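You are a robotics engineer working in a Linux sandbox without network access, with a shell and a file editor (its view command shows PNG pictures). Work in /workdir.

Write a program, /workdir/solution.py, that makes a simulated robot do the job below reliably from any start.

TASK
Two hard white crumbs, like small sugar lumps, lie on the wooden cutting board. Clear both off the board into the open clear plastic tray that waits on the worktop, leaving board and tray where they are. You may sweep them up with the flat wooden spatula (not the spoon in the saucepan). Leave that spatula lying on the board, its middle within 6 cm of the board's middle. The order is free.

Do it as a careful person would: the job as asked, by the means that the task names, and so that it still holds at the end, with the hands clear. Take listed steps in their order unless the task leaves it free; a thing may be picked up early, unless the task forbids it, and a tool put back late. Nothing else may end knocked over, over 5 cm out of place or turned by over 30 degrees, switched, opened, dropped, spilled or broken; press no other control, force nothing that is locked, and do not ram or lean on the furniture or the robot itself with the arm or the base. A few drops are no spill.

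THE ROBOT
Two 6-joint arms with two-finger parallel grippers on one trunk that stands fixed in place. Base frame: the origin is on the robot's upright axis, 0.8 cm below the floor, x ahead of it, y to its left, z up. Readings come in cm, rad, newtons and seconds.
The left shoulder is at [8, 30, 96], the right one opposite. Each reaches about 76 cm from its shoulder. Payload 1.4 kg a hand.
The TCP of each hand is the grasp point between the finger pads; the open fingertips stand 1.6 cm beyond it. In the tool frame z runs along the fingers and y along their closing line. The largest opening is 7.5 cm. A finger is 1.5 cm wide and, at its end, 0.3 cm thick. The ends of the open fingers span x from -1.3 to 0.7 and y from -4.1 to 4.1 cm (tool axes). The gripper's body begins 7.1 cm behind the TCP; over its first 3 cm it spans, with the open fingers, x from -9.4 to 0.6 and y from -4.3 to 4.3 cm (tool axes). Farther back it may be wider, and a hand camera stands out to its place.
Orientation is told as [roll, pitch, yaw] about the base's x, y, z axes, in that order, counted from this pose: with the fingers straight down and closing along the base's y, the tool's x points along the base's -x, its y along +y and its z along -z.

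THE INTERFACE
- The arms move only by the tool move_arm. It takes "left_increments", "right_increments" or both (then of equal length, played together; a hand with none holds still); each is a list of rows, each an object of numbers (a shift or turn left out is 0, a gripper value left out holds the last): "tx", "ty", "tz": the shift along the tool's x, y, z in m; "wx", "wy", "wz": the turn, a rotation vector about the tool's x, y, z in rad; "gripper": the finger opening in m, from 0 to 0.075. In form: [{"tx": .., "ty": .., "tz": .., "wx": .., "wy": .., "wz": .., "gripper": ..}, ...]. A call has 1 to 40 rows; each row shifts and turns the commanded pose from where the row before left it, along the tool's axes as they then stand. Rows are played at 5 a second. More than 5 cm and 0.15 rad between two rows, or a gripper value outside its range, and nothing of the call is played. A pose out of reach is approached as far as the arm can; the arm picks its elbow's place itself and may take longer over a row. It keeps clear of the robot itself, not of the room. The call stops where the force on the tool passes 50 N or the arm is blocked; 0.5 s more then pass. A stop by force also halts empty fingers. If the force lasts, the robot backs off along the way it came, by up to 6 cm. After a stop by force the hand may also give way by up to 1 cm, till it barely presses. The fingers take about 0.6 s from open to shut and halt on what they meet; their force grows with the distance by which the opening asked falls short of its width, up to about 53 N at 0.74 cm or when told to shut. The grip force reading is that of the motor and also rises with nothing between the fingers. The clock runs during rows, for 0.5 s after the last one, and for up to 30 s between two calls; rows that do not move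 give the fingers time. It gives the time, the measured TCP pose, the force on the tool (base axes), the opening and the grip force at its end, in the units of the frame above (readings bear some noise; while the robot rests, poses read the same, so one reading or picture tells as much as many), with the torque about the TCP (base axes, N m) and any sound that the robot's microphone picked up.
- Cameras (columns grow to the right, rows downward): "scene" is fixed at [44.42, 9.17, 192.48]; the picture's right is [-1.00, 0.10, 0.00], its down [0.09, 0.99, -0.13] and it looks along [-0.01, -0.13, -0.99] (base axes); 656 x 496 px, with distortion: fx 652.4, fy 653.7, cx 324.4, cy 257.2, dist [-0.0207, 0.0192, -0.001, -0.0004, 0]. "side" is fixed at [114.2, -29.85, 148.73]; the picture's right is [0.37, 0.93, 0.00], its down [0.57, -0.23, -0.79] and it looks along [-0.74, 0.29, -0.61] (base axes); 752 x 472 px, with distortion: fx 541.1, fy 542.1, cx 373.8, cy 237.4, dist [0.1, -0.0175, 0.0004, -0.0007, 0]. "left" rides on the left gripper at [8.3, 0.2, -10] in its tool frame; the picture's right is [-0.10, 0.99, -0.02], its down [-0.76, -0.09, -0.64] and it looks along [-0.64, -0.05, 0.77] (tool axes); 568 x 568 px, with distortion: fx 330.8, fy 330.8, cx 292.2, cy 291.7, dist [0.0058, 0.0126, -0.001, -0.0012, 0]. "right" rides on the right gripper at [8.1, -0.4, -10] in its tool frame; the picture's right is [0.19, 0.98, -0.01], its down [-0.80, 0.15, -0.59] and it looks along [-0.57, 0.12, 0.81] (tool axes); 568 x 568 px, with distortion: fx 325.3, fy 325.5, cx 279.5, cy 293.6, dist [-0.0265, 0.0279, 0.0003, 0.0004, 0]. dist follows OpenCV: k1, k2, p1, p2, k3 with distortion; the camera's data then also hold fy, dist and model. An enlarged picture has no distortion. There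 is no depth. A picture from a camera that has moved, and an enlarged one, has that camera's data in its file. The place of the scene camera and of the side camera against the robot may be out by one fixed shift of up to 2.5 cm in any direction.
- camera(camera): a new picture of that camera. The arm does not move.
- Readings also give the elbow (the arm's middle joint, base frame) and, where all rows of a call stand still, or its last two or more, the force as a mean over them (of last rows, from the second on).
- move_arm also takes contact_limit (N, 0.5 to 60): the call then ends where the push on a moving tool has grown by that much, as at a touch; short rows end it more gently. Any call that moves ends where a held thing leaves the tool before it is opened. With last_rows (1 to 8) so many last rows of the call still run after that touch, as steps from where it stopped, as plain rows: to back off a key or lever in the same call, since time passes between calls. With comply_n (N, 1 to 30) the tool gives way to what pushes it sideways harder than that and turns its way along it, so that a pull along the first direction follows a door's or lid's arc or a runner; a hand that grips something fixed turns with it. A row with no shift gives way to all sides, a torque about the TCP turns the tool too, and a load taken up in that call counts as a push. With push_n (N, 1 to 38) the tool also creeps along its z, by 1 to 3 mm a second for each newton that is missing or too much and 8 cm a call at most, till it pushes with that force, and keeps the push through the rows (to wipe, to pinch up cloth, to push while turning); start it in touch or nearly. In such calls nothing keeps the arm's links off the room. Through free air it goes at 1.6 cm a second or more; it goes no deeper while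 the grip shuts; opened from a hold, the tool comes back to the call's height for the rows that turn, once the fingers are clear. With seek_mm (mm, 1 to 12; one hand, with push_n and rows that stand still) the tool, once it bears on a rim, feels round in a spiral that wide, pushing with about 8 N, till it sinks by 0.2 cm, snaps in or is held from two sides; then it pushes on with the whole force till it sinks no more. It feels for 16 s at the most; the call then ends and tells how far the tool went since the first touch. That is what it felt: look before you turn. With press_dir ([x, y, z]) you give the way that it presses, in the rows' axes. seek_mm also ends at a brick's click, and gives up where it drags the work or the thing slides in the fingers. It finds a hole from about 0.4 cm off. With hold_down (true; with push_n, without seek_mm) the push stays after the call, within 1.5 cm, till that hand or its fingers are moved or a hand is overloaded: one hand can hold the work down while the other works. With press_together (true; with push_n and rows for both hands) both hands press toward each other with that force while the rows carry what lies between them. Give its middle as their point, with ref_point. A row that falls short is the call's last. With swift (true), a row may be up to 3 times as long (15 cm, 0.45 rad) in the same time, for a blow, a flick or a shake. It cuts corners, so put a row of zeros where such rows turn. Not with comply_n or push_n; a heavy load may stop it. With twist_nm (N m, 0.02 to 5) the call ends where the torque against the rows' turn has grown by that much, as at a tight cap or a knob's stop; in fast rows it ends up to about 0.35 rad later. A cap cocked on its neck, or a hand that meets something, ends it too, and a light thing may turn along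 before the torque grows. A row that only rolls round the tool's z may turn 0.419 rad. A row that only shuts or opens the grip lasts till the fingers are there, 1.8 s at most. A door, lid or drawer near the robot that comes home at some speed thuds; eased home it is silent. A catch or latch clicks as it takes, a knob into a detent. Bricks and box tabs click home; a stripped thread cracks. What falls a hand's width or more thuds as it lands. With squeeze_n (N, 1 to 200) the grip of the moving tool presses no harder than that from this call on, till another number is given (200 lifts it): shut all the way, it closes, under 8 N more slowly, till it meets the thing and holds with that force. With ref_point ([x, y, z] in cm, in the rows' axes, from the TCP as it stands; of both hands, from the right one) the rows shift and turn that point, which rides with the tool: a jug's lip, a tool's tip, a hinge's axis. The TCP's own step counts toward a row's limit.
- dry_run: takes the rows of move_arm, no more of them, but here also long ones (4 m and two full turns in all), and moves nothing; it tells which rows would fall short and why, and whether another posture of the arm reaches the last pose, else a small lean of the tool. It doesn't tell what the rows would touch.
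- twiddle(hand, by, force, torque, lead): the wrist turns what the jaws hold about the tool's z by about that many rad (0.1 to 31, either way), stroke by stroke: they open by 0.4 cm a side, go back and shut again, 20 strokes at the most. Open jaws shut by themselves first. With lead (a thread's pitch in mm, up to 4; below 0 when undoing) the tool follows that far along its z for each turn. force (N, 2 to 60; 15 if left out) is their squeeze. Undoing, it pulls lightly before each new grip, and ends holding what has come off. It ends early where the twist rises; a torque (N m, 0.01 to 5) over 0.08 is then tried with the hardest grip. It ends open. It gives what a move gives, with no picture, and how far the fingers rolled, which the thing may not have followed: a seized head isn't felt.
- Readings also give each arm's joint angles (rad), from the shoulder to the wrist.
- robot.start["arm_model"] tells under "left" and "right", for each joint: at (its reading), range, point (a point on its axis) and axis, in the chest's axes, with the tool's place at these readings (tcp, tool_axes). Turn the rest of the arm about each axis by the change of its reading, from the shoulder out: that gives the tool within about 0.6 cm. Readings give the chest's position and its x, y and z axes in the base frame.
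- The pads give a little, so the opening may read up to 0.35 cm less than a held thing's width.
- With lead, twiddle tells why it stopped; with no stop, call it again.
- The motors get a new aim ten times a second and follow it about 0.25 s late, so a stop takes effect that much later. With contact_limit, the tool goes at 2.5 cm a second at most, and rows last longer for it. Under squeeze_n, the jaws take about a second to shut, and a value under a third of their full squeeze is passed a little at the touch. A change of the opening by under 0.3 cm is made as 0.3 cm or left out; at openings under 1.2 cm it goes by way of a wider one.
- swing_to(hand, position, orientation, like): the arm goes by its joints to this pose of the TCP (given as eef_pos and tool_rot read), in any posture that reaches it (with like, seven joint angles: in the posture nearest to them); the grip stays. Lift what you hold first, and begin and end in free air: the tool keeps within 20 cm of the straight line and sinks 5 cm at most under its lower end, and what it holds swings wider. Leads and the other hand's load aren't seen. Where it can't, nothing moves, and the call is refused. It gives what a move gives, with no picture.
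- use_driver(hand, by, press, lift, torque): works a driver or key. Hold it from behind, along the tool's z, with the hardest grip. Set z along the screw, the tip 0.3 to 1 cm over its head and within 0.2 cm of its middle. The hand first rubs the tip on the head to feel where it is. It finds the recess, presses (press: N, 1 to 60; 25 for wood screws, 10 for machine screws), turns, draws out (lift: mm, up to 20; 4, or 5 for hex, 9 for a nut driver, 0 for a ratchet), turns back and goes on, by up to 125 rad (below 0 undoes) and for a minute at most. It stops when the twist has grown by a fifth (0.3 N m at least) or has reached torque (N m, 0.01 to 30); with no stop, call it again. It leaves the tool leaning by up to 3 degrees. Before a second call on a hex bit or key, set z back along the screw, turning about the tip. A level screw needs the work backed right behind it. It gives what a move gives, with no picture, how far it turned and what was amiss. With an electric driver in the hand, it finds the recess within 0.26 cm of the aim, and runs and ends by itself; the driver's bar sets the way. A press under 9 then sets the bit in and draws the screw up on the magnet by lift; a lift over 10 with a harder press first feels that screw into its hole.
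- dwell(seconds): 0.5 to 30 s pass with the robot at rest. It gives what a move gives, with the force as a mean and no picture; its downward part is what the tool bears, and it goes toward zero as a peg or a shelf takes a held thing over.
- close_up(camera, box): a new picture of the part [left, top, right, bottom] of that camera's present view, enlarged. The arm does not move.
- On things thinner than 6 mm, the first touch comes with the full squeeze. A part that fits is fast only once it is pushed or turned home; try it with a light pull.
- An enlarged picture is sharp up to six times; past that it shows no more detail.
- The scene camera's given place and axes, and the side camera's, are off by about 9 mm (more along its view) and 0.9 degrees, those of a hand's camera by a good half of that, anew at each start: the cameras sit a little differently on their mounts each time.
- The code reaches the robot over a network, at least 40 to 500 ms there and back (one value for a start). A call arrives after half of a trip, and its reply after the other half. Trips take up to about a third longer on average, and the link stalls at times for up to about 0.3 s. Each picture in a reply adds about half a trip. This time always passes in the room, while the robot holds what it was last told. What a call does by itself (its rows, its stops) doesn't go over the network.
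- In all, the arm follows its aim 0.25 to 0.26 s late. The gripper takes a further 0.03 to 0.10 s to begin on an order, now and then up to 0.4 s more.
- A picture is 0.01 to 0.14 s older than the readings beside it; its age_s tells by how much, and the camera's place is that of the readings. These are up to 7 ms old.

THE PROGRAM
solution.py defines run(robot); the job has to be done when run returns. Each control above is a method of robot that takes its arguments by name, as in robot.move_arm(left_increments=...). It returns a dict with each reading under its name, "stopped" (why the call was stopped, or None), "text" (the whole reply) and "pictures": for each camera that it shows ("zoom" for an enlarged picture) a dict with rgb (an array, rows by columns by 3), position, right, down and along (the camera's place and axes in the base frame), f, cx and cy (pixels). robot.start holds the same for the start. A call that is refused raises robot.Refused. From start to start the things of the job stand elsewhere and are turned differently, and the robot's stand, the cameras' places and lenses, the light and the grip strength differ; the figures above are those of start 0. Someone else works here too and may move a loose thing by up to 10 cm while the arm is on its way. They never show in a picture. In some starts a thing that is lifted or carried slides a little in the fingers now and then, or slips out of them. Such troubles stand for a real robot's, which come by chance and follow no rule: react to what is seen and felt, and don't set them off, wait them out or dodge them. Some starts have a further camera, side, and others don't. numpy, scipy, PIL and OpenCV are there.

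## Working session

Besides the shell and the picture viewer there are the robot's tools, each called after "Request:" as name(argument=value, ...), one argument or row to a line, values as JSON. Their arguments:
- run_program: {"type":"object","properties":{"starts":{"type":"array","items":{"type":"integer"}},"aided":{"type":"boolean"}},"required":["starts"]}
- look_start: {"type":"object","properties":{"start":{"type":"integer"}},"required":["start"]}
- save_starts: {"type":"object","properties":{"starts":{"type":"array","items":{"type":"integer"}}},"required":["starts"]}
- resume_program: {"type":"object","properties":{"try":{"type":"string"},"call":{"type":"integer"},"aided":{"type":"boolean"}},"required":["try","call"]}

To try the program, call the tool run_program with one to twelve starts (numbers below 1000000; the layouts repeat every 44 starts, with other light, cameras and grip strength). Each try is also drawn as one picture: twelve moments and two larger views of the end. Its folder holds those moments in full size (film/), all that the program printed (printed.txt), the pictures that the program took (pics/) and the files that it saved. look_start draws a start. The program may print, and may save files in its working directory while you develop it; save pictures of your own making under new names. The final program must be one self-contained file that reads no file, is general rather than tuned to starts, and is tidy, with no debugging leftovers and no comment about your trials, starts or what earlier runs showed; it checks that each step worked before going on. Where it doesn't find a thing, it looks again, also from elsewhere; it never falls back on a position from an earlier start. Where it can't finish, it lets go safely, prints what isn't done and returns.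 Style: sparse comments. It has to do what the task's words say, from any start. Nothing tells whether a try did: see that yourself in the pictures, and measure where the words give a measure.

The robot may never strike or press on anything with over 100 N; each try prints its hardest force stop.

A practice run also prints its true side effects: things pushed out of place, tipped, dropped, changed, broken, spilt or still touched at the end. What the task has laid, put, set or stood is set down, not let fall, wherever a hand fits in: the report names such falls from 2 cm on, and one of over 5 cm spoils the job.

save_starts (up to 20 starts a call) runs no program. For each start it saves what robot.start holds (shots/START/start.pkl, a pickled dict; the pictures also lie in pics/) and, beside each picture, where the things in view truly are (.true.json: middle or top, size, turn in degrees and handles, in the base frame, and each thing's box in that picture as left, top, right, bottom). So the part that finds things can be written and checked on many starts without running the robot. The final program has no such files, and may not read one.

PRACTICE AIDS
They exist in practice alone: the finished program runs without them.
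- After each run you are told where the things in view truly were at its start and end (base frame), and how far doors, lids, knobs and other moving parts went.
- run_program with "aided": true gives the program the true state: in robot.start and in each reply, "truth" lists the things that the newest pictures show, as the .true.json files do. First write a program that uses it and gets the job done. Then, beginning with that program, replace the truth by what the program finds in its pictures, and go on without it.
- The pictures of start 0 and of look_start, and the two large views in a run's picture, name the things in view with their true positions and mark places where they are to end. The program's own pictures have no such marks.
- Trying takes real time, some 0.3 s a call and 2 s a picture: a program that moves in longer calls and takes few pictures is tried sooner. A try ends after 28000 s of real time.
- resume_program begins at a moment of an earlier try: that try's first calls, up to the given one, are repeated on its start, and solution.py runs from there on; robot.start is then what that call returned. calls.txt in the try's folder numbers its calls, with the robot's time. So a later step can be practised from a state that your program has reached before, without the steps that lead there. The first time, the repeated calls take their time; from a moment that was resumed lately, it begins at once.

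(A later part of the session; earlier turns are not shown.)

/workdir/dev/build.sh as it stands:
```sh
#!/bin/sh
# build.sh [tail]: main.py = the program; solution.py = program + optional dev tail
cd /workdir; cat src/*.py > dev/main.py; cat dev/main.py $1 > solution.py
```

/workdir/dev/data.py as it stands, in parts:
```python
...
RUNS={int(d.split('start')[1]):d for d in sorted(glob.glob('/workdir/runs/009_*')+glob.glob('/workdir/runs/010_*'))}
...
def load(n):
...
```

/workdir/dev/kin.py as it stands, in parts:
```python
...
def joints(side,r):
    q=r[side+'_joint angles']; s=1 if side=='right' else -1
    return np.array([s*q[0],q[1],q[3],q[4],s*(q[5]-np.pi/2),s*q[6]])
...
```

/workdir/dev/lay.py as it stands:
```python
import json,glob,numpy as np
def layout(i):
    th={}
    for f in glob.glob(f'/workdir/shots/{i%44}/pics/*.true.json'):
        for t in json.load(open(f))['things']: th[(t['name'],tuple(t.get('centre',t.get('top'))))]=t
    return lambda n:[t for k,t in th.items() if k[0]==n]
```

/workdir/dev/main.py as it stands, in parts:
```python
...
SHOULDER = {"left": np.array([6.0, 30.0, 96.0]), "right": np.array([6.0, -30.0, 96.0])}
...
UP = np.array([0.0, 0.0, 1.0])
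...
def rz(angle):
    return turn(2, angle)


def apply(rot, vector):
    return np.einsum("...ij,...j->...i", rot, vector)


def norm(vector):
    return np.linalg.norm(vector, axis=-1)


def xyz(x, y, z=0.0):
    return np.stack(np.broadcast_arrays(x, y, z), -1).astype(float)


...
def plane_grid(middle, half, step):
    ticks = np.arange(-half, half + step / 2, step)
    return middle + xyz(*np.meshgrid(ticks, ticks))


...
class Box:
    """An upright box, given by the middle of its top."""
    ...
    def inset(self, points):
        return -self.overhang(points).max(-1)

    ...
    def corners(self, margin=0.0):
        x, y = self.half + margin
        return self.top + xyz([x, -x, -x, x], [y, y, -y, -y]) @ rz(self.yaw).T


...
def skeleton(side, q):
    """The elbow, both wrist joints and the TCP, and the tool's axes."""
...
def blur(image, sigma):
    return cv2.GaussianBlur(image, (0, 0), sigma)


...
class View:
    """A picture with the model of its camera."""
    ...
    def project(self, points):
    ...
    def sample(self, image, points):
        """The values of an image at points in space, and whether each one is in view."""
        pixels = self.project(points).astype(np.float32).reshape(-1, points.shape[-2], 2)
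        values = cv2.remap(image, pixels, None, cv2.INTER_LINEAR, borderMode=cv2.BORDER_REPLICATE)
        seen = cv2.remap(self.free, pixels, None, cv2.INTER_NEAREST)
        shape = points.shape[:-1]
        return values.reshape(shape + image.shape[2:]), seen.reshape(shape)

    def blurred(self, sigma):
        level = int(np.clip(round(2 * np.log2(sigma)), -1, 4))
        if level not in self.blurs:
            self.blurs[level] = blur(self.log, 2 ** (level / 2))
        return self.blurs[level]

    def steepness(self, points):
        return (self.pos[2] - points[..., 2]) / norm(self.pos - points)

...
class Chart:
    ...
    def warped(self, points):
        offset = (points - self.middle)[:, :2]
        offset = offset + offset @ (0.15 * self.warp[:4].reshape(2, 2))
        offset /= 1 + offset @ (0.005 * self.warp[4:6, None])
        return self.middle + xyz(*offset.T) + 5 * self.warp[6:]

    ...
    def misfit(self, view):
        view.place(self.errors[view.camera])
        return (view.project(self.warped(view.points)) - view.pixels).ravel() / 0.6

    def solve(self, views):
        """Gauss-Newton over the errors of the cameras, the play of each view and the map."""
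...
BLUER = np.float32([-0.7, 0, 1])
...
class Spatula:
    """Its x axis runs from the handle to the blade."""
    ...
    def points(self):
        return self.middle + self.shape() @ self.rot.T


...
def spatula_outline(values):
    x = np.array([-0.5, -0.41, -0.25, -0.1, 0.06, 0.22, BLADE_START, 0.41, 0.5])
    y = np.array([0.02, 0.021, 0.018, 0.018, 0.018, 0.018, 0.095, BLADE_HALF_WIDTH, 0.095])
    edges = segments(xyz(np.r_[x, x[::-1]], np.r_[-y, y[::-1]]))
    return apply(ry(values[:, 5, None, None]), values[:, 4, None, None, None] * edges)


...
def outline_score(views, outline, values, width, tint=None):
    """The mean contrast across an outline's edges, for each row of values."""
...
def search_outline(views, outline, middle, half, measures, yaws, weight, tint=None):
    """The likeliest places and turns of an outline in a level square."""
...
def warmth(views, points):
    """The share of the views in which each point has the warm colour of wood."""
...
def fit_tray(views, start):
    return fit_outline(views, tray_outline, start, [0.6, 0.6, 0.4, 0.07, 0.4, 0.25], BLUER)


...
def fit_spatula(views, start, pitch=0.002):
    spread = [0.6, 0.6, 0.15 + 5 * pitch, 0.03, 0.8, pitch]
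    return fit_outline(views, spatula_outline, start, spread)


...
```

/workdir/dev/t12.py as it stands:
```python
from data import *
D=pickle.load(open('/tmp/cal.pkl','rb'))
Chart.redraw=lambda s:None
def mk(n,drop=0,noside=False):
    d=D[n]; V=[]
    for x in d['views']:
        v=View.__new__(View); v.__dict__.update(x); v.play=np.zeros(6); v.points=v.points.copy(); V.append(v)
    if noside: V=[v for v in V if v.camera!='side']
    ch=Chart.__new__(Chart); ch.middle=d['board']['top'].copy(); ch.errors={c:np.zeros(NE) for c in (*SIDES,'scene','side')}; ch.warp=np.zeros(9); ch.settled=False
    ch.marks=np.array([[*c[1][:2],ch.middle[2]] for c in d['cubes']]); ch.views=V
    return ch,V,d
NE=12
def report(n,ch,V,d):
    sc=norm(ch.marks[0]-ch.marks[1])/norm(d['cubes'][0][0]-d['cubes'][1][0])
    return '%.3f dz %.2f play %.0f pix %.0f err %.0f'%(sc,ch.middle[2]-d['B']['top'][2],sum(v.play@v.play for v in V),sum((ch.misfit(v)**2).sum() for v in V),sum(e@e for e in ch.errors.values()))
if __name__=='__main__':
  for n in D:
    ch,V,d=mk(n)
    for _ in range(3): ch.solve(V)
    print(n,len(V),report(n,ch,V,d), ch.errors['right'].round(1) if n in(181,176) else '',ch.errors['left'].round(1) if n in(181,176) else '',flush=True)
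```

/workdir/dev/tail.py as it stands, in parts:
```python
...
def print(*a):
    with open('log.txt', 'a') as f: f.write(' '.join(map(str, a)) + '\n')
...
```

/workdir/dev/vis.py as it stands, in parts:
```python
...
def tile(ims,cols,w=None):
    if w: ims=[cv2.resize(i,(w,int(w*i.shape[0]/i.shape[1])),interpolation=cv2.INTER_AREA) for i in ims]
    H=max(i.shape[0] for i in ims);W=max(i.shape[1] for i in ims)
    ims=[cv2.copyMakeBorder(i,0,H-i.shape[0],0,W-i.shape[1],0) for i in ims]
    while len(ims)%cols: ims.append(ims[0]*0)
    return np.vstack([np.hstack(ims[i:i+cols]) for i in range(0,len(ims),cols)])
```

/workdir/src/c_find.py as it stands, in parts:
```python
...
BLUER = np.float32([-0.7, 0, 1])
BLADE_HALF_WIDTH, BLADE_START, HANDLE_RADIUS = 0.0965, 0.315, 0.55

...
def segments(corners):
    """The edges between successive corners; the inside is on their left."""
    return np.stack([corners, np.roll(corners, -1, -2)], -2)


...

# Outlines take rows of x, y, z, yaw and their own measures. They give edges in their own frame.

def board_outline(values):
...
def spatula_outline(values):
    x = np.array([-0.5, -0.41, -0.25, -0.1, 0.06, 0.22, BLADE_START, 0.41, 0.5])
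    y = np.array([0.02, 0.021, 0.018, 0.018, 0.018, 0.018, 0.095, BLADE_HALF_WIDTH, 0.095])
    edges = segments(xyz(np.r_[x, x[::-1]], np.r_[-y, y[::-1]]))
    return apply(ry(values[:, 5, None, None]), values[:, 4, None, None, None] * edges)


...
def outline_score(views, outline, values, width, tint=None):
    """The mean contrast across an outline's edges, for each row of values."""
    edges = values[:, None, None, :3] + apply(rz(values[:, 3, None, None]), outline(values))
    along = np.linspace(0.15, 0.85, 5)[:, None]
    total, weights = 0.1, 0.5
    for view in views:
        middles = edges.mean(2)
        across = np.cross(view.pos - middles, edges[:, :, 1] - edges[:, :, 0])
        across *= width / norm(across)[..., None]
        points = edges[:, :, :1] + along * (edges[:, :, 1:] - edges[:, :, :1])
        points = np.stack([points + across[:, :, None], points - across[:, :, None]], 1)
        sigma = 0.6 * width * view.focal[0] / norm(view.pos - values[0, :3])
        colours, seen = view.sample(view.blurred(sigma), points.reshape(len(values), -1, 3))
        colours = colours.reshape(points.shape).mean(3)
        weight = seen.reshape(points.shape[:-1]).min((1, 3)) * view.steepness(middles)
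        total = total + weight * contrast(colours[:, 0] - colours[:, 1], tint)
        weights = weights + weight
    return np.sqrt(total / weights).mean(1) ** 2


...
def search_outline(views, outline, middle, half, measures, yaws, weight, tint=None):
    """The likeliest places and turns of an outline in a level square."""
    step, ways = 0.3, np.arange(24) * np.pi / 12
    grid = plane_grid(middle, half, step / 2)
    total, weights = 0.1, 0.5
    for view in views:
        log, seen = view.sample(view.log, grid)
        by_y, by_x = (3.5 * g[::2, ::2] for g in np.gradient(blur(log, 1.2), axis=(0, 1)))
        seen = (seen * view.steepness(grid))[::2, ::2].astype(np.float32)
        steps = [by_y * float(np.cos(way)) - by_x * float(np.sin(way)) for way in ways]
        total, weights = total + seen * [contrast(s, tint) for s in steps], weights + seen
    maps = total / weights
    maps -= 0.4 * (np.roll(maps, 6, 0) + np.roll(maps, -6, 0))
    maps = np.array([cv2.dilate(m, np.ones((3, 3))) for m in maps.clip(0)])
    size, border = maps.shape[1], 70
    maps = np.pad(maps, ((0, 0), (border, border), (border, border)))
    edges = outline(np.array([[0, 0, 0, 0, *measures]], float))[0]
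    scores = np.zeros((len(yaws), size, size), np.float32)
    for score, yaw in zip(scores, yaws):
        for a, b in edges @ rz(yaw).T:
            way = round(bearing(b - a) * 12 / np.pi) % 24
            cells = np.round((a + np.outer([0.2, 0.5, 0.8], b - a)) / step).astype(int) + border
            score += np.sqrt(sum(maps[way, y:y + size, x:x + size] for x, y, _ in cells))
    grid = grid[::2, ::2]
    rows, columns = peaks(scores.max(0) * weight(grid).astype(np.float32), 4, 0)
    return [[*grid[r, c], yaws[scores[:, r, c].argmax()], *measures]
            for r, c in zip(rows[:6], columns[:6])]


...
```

```bash
cd /workdir/dev && cat > t13.py <<'EOF'
from t12 import *
from scipy.optimize import minimize
def torque(side,q):
    def U(q):
        ch,R=skeleton(side,q); S=SHOULDER[side]
        return 0.098*(1.3*(S[2]+ch[0,2])/2+1.0*(ch[0,2]+ch[1,2])/2+.45*ch[2,2]+.35*(ch[2]+R@[0,0,3.5])[2]+.6*(ch[2]+R@[0,0,9])[2]+.12*(ch[3]+R@[7,0,-10])[2])
    return -np.array([(U(q+e*1e-4)-U(q))/1e-4 for e in np.eye(6)])
P={}
for n in D:
    ch,V,d=mk(n)
    for _ in range(2): ch.solve(V)
    V=[v for v in V if ch.misfit(v).std()<.6]
    ch.solve(V)
    rows=[]
    for v in V:
        own=[ch.warp,ch.errors[v.camera],v.play]; m=ch.misfit(v); J=[]
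        for b in own:
            for k in range(len(b)):
                b[k]+=1e-4; J.append((ch.misfit(v)-m)/1e-4); b[k]-=1e-4
        J=np.array(J).T; m=m-J@np.concatenate(own)
        q=v.joints.get(v.camera); rows.append((v.camera,J[:,:21],m,q,None if q is None else torque(v.camera,q)))
    P[n]=(rows,ch,d)
pickle.dump(P,open('/tmp/lin.pkl','wb'))
for r,v in zip(P[181][0],V): print(r[0],r[3],r[4])
EOF
python t13.py
cat > t14.py <<'EOF'
from data import *
from scipy.optimize import minimize
P=pickle.load(open('/tmp/lin.pkl','rb'))
CAM=['left','right','scene','side']
def feats(q,t): return {'gain':q-[0,.5,1.2,.7,0,0],'sag':t,'lash':np.tanh(t/.03),'cos':np.cos(q),'sin':np.sin(q),'cos2':np.cos(2*q),'sin2':np.sin(2*q)}
for n in P: P[n]=([(c,J.T@J,J.T@m,m@m,None if q is None else feats(q,t)) for c,J,m,q,t in P[n][0]],)+P[n][1:]
def ev(n,h,play,noise=1):
    rows,ch,d=P[n]; K=len(h); ne=12+6*K; N=9+4*ne+6*len(rows); A=np.eye(N); g=np.zeros(N); c0=0
    for i,(c,H,s,mm,f) in enumerate(rows):
        o=9+CAM.index(c)*ne; w=np.r_[0:9,o:o+ne,9+4*ne+6*i+np.arange(6)]; M=np.zeros((21,len(w))); M[:,:21]=np.eye(21)
        if f: M[9:15,21:]=np.hstack([np.diag(f[k]*h[k]) for k in h]+[np.diag(play*np.ones(6))])/.03
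        A[np.ix_(w,w)]+=M.T@H@M/noise**2; g[w]+=M.T@s/noise**2; c0+=mm/noise**2
    x=-np.linalg.solve(A,g); ch.warp[:]=x[:9]; mk=ch.warped(ch.marks)
    return (c0+g@x+np.linalg.slogdet(A)[1])/2, norm(mk[0]-mk[1])/norm(d['cubes'][0][0]-d['cubes'][1][0]),mk[0,2]-d['B']['top'][2],x[9:9+2*ne].reshape(2,-1)
def tot(h,play):
    r=np.array([ev(n,h,play,.5)[:3] for n in P]); return r[:,0].sum(),r[:,1],r[:,2]
if __name__=='__main__':
  for name,h in [('none',{})]+[(k+str(s),{k:s}) for k,ss in (('gain',(.003,.01,.03)),('sag',(.001,.004,.015)),('lash',(.001,.003,.01))) for s in ss]+[('h1 %g'%s,{'cos':s,'sin':s}) for s in (.005,.015)]+[('h2 %g'%s,{'cos2':s,'sin2':s}) for s in (.003,.01)]:
    r=[tot(h,p) for p in (.001,.002,.003)]; k=np.argmin([a[0] for a in r]); print(name,[round(a[0]) for a in r],'scale sd %.4f worst %.3f dz %.2f %.2f'%((r[k][1]-1).std(),abs(r[k][1]-1).max(),r[k][2].mean(),r[k][2].std()))
EOF
python t14.py
```

```text
right [ 0.09  0.66  0.59  1.23 -0.26  1.84] [-0.   10.38  5.35  1.11  0.25 -0.07]
right [ 0.18  0.72  0.54  1.17 -0.01  0.01] [-0.   10.75  5.35  1.1   0.01 -0.  ]
right [ 0.33  0.57  0.65  1.14  0.17 -1.83] [-0.    9.88  5.44  1.29 -0.18  0.09]
right [ 0.23  0.21  0.87  1.25  0.16 -1.93] [-0.    6.81  5.06  1.34 -0.16  0.09]
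right [-0.07  0.72  0.61  1.23 -0.32  1.38] [-0.   10.75  5.36  0.94  0.3  -0.08]
right [-0.07 -0.15  1.51  0.96 -0.36  1.89] [-0.    4.59  5.8   1.29  0.26 -0.08]
scene None None
side None None
left [-0.75  0.61  0.55  1.01 -0.35  1.86] [-0.   10.17  5.44  1.46  0.21 -0.1 ]
left [-0.74  0.54  0.69  1.01 -0.2   0.58] [-0.    9.71  5.51  1.34  0.14 -0.07]
left [-0.54  0.77  0.53  0.92  0.03 -1.03] [-0.   11.49  5.77  1.4  -0.08  0.09]
left [-0.6   0.41  1.05  0.76 -0.01 -1.82] [-0.    9.44  6.17  1.48 -0.07  0.1 ]
left [-0.53  0.44  0.69  1.41 -0.09 -1.79] [-0.    8.45  4.95  1.06 -0.05  0.08]
none [8356, 7936, 7917] scale sd 0.0096 worst 0.024 dz 0.32 0.38
gain0.003 [8214, 7931, 7931] scale sd 0.0094 worst 0.024 dz 0.31 0.39
gain0.01 [8156, 7937, 7956] scale sd 0.0083 worst 0.020 dz 0.27 0.36
gain0.03 [8234, 8022, 8039] scale sd 0.0092 worst 0.023 dz 0.24 0.36
sag0.001 [8181, 7885, 7898] scale sd 0.0090 worst 0.020 dz 0.26 0.38
sag0.004 [8163, 7900, 7915] scale sd 0.0090 worst 0.022 dz 0.25 0.39
sag0.015 [8204, 7963, 7979] scale sd 0.0089 worst 0.023 dz 0.25 0.40
lash0.001 [8332, 7936, 7919] scale sd 0.0096 worst 0.024 dz 0.32 0.38
lash0.003 [8344, 7951, 7932] scale sd 0.0095 worst 0.024 dz 0.32 0.38
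lash0.01 [8393, 7998, 7975] scale sd 0.0094 worst 0.024 dz 0.32 0.38
h1 0.005 [8142, 7919, 7933] scale sd 0.0088 worst 0.019 dz 0.29 0.36
h1 0.015 [8158, 7977, 7997] scale sd 0.0084 worst 0.020 dz 0.26 0.34
h2 0.003 [8128, 7907, 7921] scale sd 0.0087 worst 0.018 dz 0.29 0.36
h2 0.01 [8176, 7989, 8003] scale sd 0.0089 worst 0.021 dz 0.27 0.34
```

```bash
cd /workdir/dev && cat > t15.py <<'EOF'
from data import *
ims=[]
for n in map(int,sys.argv[1:]):
    V,b,T=load(n); V=[v for v in V if v.camera!='side']; V=V[:-6]
    g=plane_grid(b.foot+[0,0,.3],48,.2); tot=0; w=1e-6; e=0
    for v in V:
        l,s=v.sample(v.log,g); s=s*v.steepness(g)**2
        tot=tot+l*s[...,None]; w=w+s
        gy,gx=np.gradient(blur(l,1.),axis=(0,1)); m=np.sqrt((gy**2+gx**2).sum(-1))*3; e=e+s*m/(m+.1)
    ims+=[(np.exp(tot/w[...,None])-12).clip(0,255).astype(np.uint8)[...,::-1], np.dstack([(warmth(V,g)*120),(e/w*300).clip(0,255),(e/w*300).clip(0,255)]).astype(np.uint8)]
cv2.imwrite('v.png',tile(ims[::2]+ims[1::2],len(ims)//2))
EOF
python t15.py 189 198 207 212
```

```text
(no output)
```

View /workdir/dev/v.png

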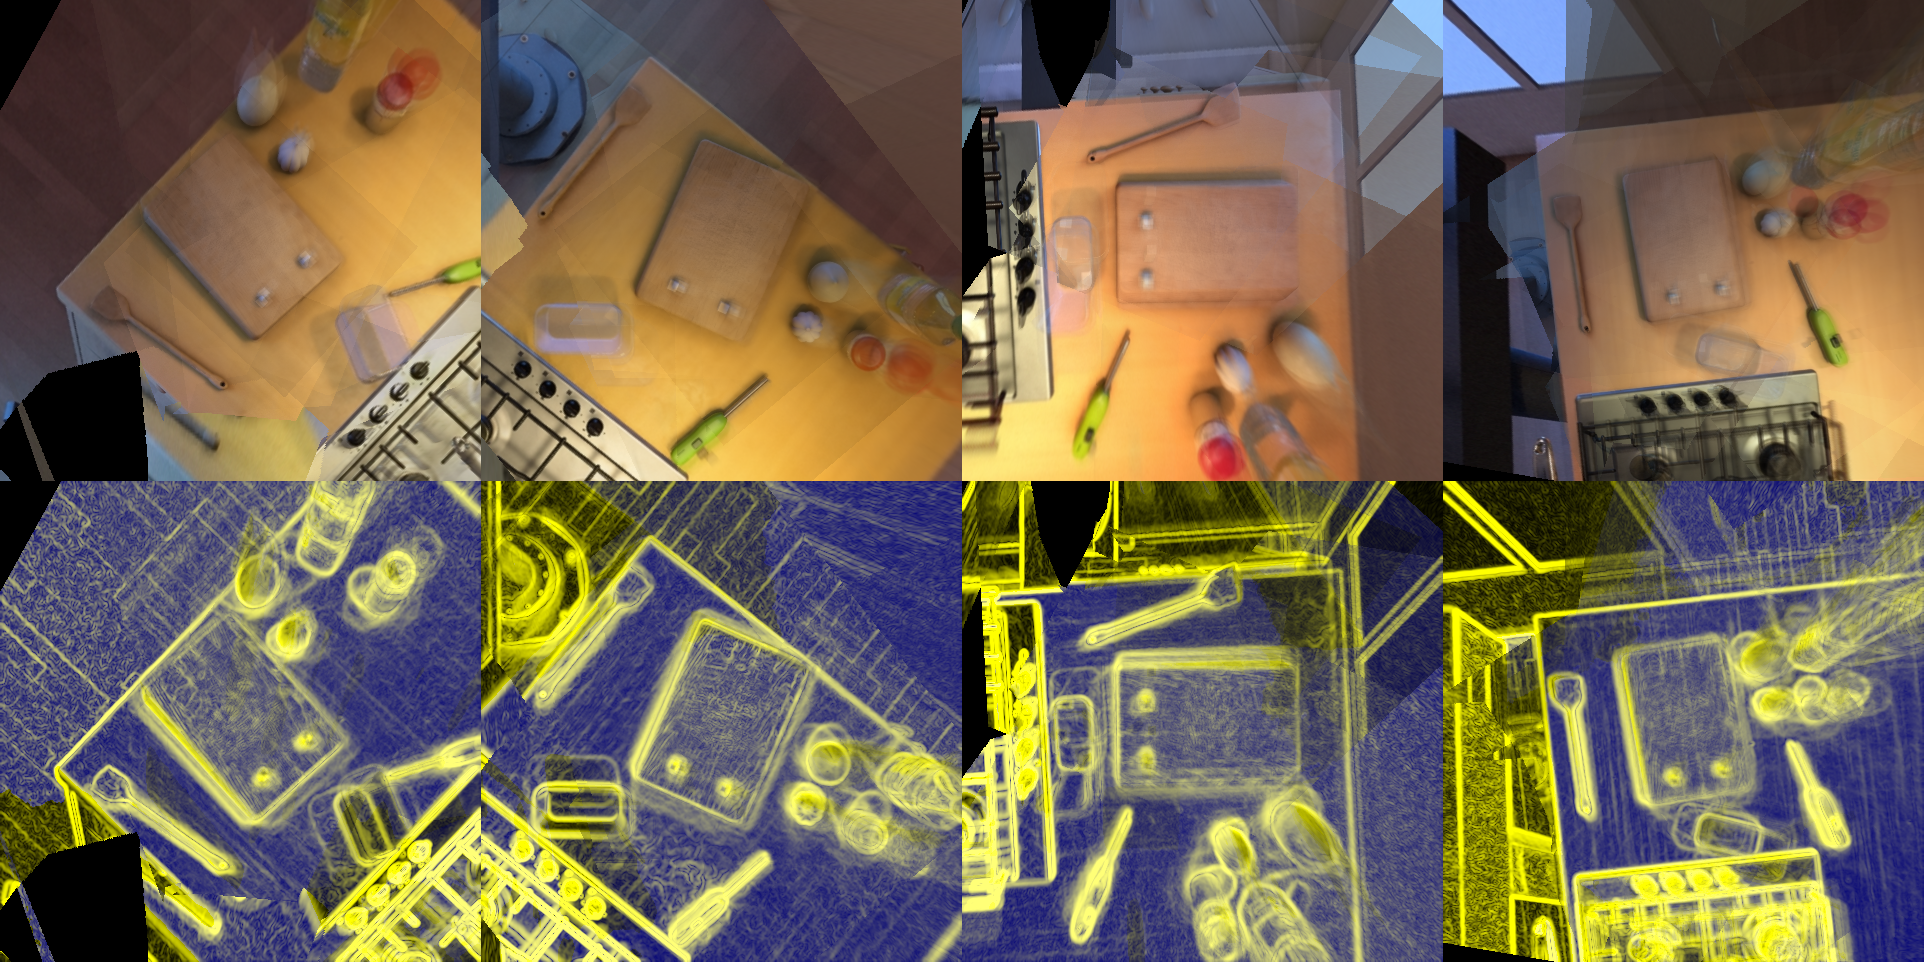

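```bash
cd /workdir/dev && cat > t16.py <<'EOF'
from data import *
def redness(views,points):
    total,weights=0,1e-6
    for view in views:
        log,seen=view.sample(view.blurred(1),points); seen=seen*view.steepness(points)
        total=total+seen*(log[...,0]-log[...,1]); weights=weights+seen
    return total/weights
def base(V,o,x,tint=None,r=1.5):
    a=np.arange(16)*np.pi/8; X=np.tile(x,(16,1)); X[:,:3]+=r*xyz(np.cos(a+x[3]),np.sin(a+x[3]))
    return outline_score(V,o,X,.15,tint).mean()
for n in map(int,sys.argv[1:]):
    V,b,T=load(n); d=b.top-T('board')[0]['top']
    V=[v for v in V if v.camera!='side']; V=V[:-6]
    ref=np.median(redness(V,plane_grid(b.top,7,1)))
    wood=lambda g:(redness(V,g)/ref/.6).clip(0,1)
    out=[]
    for surface,half in((b.foot,45),(b.top,18)):
        S=search_outline(V,spatula_outline,surface+.55*UP,half,[1.86*b.half[0],0],np.arange(0,2*np.pi,.04),lambda g:blur(wood(g),12).clip(0,.7))
        for s in S[:4 if half>20 else 2]:
            sc,y=fit_spatula(V,s); ok=norm(y[:3]-T('wooden spatula')[0]['centre']-d)<2.5
            out.append(('*' if ok else '')+'%.0f/%.0f/%.0f'%(100*sc,100*(sc-base(V,spatula_outline,y)),100*wood(Spatula(y[:3],rz(y[3]),y[4]).points()).mean()))
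    print(n,'%.2f'%ref,'S',*out,end=' ');out=[]
    S=search_outline(V,tray_outline,b.foot+6*UP,45,[8,4.45],np.arange(0,np.pi,.08),lambda g:(b.inset(g)<-2.5)*blur(wood(g-6*UP),20).clip(0,.5),BLUER)
    for s in S[:4]:
        sc,y=fit_tray(V,s); ok=norm((y[:3]-T('food box')[0]['centre']-d)[:2])<2
        out.append(('*' if ok else '')+'%.0f/%.0f'%(100*sc,100*(sc-base(V,tray_outline,y,BLUER))))
    print('T',*out,flush=True)
EOF
(python t16.py 176 178 179 181 185 189 193 198 > /tmp/a.txt &  python t16.py 204 207 211 212 215 217 219 > /tmp/b.txt; wait); cat /tmp/a.txt /tmp/b.txt
```

```text
176 0.21 S *69/24/88 47/10/76 44/10/83 45/11/100 47/12/76 34/5/100 T *47/30 27/12 23/6 33/17
178 0.23 S 54/11/97 *58/17/99 48/10/99 46/9/99 51/12/93 39/8/98 T *50/30 37/22 35/19 33/18
179 0.27 S 46/11/98 *51/10/96 38/8/98 44/9/95 42/8/98 39/6/100 T *46/29 24/10 21/10 27/15
181 0.27 S *58/17/99 51/10/97 57/9/72 55/8/68 49/11/98 42/8/100 T *58/40 37/19 36/17 30/17
185 0.23 S *66/18/100 51/9/81 54/9/96 54/8/90 51/10/91 40/8/100 T *40/17 32/9 29/9 25/8
189 0.24 S *55/16/100 46/7/77 43/7/98 47/11/95 43/5/90 45/8/79 T *33/16 34/19 31/17 31/13
193 0.15 S *63/21/98 41/6/67 50/10/89 41/6/67 41/5/62 43/10/96 T *49/35 35/22 30/15 28/13
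198 0.25 S 49/11/96 *48/10/84 41/6/100 51/11/64 45/11/100 29/1/99 T *56/38 34/17 40/23 37/21
204 0.25 S *55/19/99 46/7/95 49/13/98 47/11/96 45/11/92 33/5/100 T *57/39 29/15 30/17 33/17
207 0.30 S *55/16/94 44/8/80 56/20/55 53/15/46 42/7/99 37/7/99 T *49/33 31/10 30/14 26/13
211 0.30 S *61/15/100 50/8/91 48/7/91 53/10/94 48/8/90 38/9/100 T *44/24 32/13 27/9 33/11
212 0.22 S *64/22/99 45/8/83 60/19/47 42/10/96 43/8/85 39/9/85 T *50/34 32/17 22/7 33/12
215 0.20 S *62/17/99 48/8/77 49/12/99 40/5/93 45/6/86 43/8/100 T *47/28 35/19 32/14 27/11
217 0.25 S *66/23/100 62/14/54 62/19/56 61/14/66 46/10/95 41/9/96 T *59/40 33/19 31/17 29/14
219 0.19 S *59/21/100 45/9/100 43/11/94 39/8/99 42/10/99 35/6/100 T *46/32 28/14 25/13 26/15
```

```bash
cd /workdir/dev && cat > t17.py <<'EOF'
from data import *
ims=[]
for n in map(int,sys.argv[1:]):
    V,b,T=load(n); d=b.top-T('board')[0]['top']; S=T('wooden spatula')[0]
    V=[v for v in V if v.camera!='side']
    sc,y=fit_spatula(V[-4:],[*(S['centre']+d),np.radians(S['yaw']),S['size'][0],0]); print(n,sc,y[:3]-S['centre']-d,y[4]-S['size'][0])
    g=y[:3]+xyz(*np.meshgrid(np.arange(-19,19,.08),np.arange(-5,5,.08)))@rz(y[3]).T
    for v in (V[0],V[-4],V[-3],V[-1]):
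        im=v.sample(v.rgb,g)[0][...,::-1].copy(); im=(im*min(2.5,170/np.median(im[...,2]))).clip(0,255).astype(np.uint8)
        for a,c in (spatula_outline(y[None])[0][...,:2]+[19,5])/.08: cv2.circle(im,tuple(np.round((a+c)/2).astype(int)),1,(0,255,0),-1)
        ims.append(im)
cv2.imwrite('v.png',tile(ims,4))
EOF
python t17.py 178 179 198 189 207 212 217
```

```text
178 0.6469111690512523 [ 0.03 -0.16 -0.03] -0.7845364225116214
179 0.5507641674058668 [ 0.06 -0.61 -0.01] 0.41656671522733646
198 0.6280677203590888 [-0.06 -0.07 -0.05] -0.6782206189901778
189 0.6180917786720985 [ 0.01 -0.37 -0.09] -0.6740182729669861
207 0.5807271518263871 [-0.17 -0.18 -0.09] -0.7091673907546578
212 0.6043606075423793 [ 0.22  0.58 -0.  ] -1.3275203463241532
217 0.655683502814152 [ 0.47  0.36 -0.24] -0.7516885502684829
```

View /workdir/dev/v.png

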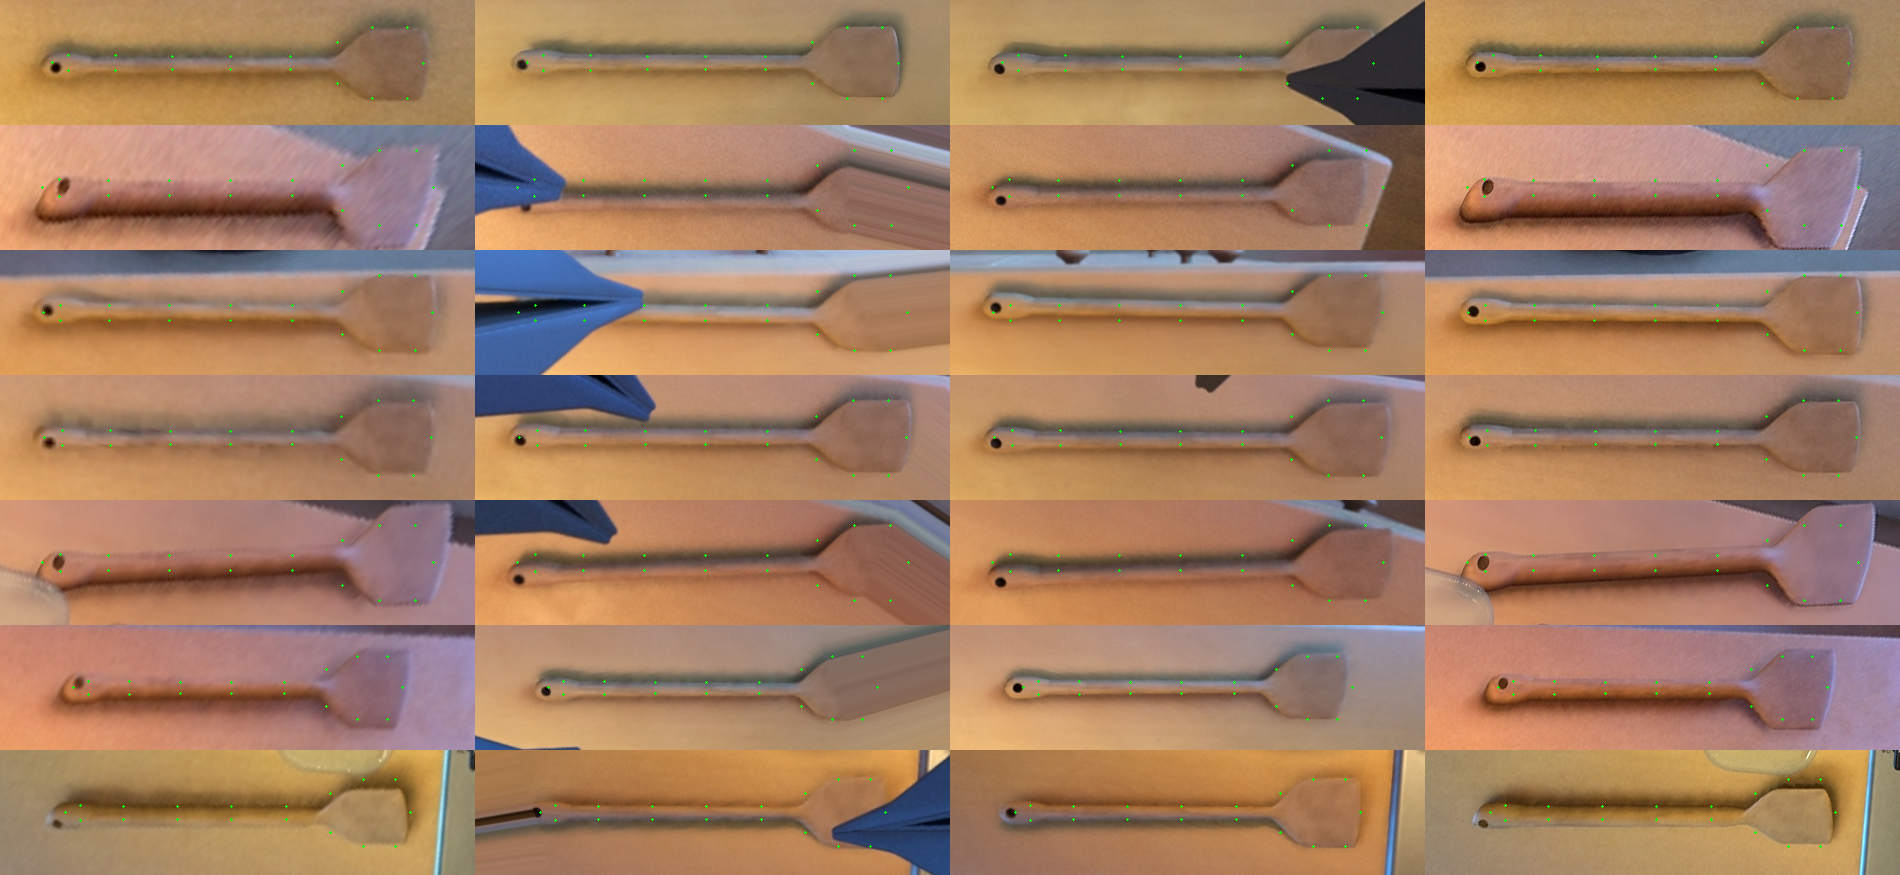

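```bash
cd /workdir && python - <<'EOF'
import re
s=open('src/c_find.py').read()
s=s.replace('''    x = np.array([-0.5, -0.41, -0.25, -0.1, 0.06, 0.22, BLADE_START, 0.41, 0.5])
    y = np.array([0.02, 0.021, 0.018, 0.018, 0.018, 0.018, 0.095, BLADE_HALF_WIDTH, 0.095])
    edges = segments(xyz(np.r_[x, x[::-1]], np.r_[-y, y[::-1]]))
''','''    x = np.array([-0.42, -0.2, 0.02, 0.22, 0.255, BLADE_START, 0.495, 0.503])
    y = np.array([0, 0, 0, 0, 0.025, BLADE_HALF_WIDTH, BLADE_HALF_WIDTH, 0.001])
    edges = np.delete(segments(xyz(np.r_[x, x[::-1]], np.r_[-y, y[::-1]])), [3, 7, 11, 15], 0)
    hole = segments([-0.468, 0, 0.016] + 0.0115 * xyz([1, -1, -1, 1], [1, 1, -1, -1]))
    edges = np.vstack([edges, hole])
''')
s=s.replace("0.0965, 0.315, 0.55","0.09, 0.34, 0.55")
s=s.replace('''    edges = values[:, None, None, :3] + apply(rz(values[:, 3, None, None]), outline(values))
''','''    edges = outline(values)
    bulge = HANDLE_RADIUS * ~edges[0, ..., 1:2].any(1, keepdims=True)
    edges = values[:, None, None, :3] + apply(rz(values[:, 3, None, None]), edges)
''')
s=s.replace('''        across *= width / norm(across)[..., None]
        points = edges[:, :, :1] + along * (edges[:, :, 1:] - edges[:, :, :1])
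        points = np.stack([points + across[:, :, None], points - across[:, :, None]], 1)
''','''        across = (across / norm(across)[..., None])[:, :, None]
        points = edges[:, :, :1] + along * (edges[:, :, 1:] - edges[:, :, :1]) - bulge * across
        points = np.stack([points + width * across, points - width * across], 1)
''')
s=s.replace("return np.sqrt(total / weights).mean(1) ** 2","global LAST\n    LAST = total / weights\n    return np.sqrt(total / weights).mean(1) ** 2")
s=s.replace('''    edges = outline(np.array([[0, 0, 0, 0, *measures]], float))[0]
''','''    edges = outline(np.array([[0, 0, 0, 0, *measures]], float))[0]
    edges[..., 1] -= HANDLE_RADIUS * (edges[..., 1] == 0) * np.sign(np.diff(edges[..., 0]))
''')
s=s.replace("# Outlines take rows of x, y, z, yaw and their own measures. They give edges in their own frame.","# Outlines take rows of x, y, z, yaw and their own measures. They give edges in their own frame.\n# An edge on the x axis stands for one side of the round handle.")
open('src/c_find.py','w').write(s)
EOF
cd dev; sh build.sh dev/tail.py; python t17.py 178 179 198 189 207 212 217
cat > t18.py <<'EOF'
from t16 import redness,base
from data import *
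R=[]
for n in RUNS:
    V,b,T=load(n); d=b.top-T('board')[0]['top']
    V=[v for v in V if v.camera!='side']; V=V[:-6]
    ref=np.median(redness(V,plane_grid(b.top,7,1)))
    wood=lambda g:(redness(V,g)/ref/.6).clip(0,1)
    out=[]
    for surface,half in((b.foot,45),(b.top,18)):
        S=search_outline(V,spatula_outline,surface+.55*UP,half,[1.86*b.half[0],0],np.arange(0,2*np.pi,.04),lambda g:blur(wood(g),12).clip(0,.7))
        for s in S[:4 if half>20 else 2]:
            sc,y=fit_spatula(V,s); ok=norm(y[:3]-T('wooden spatula')[0]['centre']-d)<2.5; e=main.LAST[0]; w=wood(Spatula(y[:3],rz(y[3]),y[4]).points()).mean()
            R.append((n,ok,e,w))
            out.append(('*' if ok else '')+'%.0f/%.0f/%.0f/%.0f'%(100*sc,100*np.exp(np.log(e[3:9]).mean()),100*np.exp(np.log(e[12:]).mean()),100*w))
    print(n,*out,flush=True)
pickle.dump(R,open('/tmp/sp.pkl','wb'))
EOF
python t18.py
```

```text
178 0.6518267311068864 [-0.06  0.24  0.13] 0.03341896167967917
179 0.5695610324994204 [-0.1  -0.08 -0.06] 0.05505998809101342
198 0.6465539485610128 [-0.38  0.03 -0.35] 0.06175908205408476
189 0.6325054114414635 [ 0.28 -0.16 -0.04] -0.013925744091331183
207 0.594280307415289 [0.13 0.39 0.01] -0.002082311190740427
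212 0.6059629527979642 [0.37 1.32 0.04] -0.988089971081358
217 0.6711007016035097 [ 0.43 -0.14 -0.32] 0.1680473487983143
179 45/38/46/94 *53/40/76/96 41/34/40/100 38/23/41/96 43/32/47/98 40/34/46/100
185 *70/56/86/99 52/42/52/83 48/41/44/87 49/31/61/98 49/33/59/94 43/32/39/97
212 *65/51/85/98 52/33/80/40 44/36/38/88 50/33/67/78 44/32/39/84 44/44/64/73
176 *72/62/81/88 44/34/34/68 43/18/51/95 51/48/46/59 44/36/44/83 44/31/47/77
178 *59/52/75/90 54/42/55/96 50/38/45/95 47/29/42/99 51/40/52/97 36/30/38/100
181 *57/50/59/100 51/38/51/98 52/39/63/65 49/40/42/91 49/37/50/98 40/39/38/99
189 *58/44/78/100 43/32/36/97 46/36/45/77 45/33/44/95 28/24/52/98 42/37/57/98
193 *64/56/79/96 39/32/38/38 41/27/41/99 46/30/51/92 40/36/44/68 40/42/28/97
198 *50/47/58/86 47/35/49/98 52/55/53/63 52/41/67/59 42/28/45/99 33/34/26/100
204 *57/45/77/98 42/33/37/95 55/45/60/53 48/33/56/92 43/32/43/97 41/37/41/96
207 *57/39/84/97 43/37/37/100 48/27/66/81 55/45/59/53 44/26/62/95 43/42/56/98
211 *63/50/74/98 45/35/43/96 47/42/43/90 53/34/60/91 45/39/39/90 39/32/40/100
215 *65/48/86/100 46/23/55/97 47/41/45/84 45/39/42/73 42/36/37/78 43/35/52/96
217 *68/54/87/98 65/65/61/51 65/64/64/54 63/67/54/76 44/35/39/84 43/40/55/99
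219 *63/52/78/97 45/33/47/100 46/25/68/57 49/32/71/70 43/30/48/100 31/33/34/99
```

View /workdir/dev/v.png

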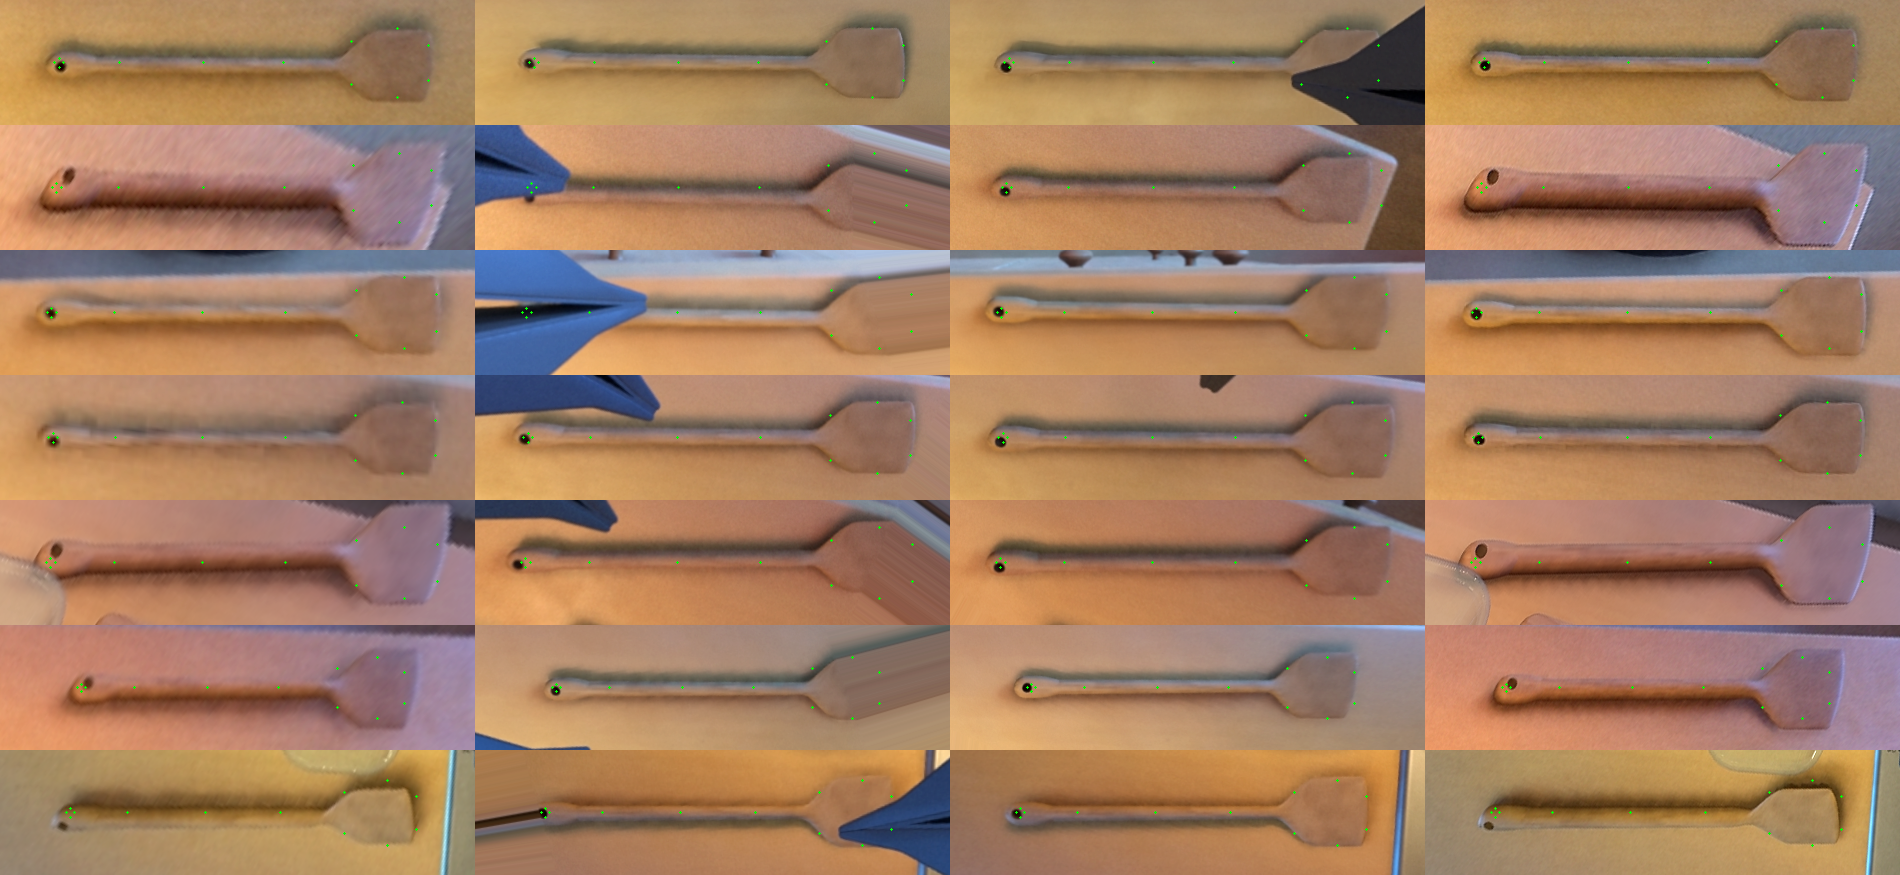

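```bash
cd /workdir/dev && cat > t19.py <<'EOF'
from data import *
ims=[]
for n,c in ((0,'side'),(0,'scene'),(3,'scene'),(13,'scene'),(5,'scene'),(22,'scene')):
    s=pickle.load(open(f'../shots/{n}/start.pkl','rb')); v=View(c,s['pictures'][c],s)
    im=(255*(v.rgb[...,::-1]/255.)**.55).astype(np.uint8).copy()
    B=Box(np.array([1,0,89.3]),0,np.array([13,40.]),10)
    for z in (0,):
        cv2.polylines(im,[v.project(B.corners()-z*UP).astype(np.int32)],True,(0,255,0),1)
    ims.append(im)
cv2.imwrite('v.png',tile(ims,3,600))
EOF
python t19.py
```

```text
(no output)
```

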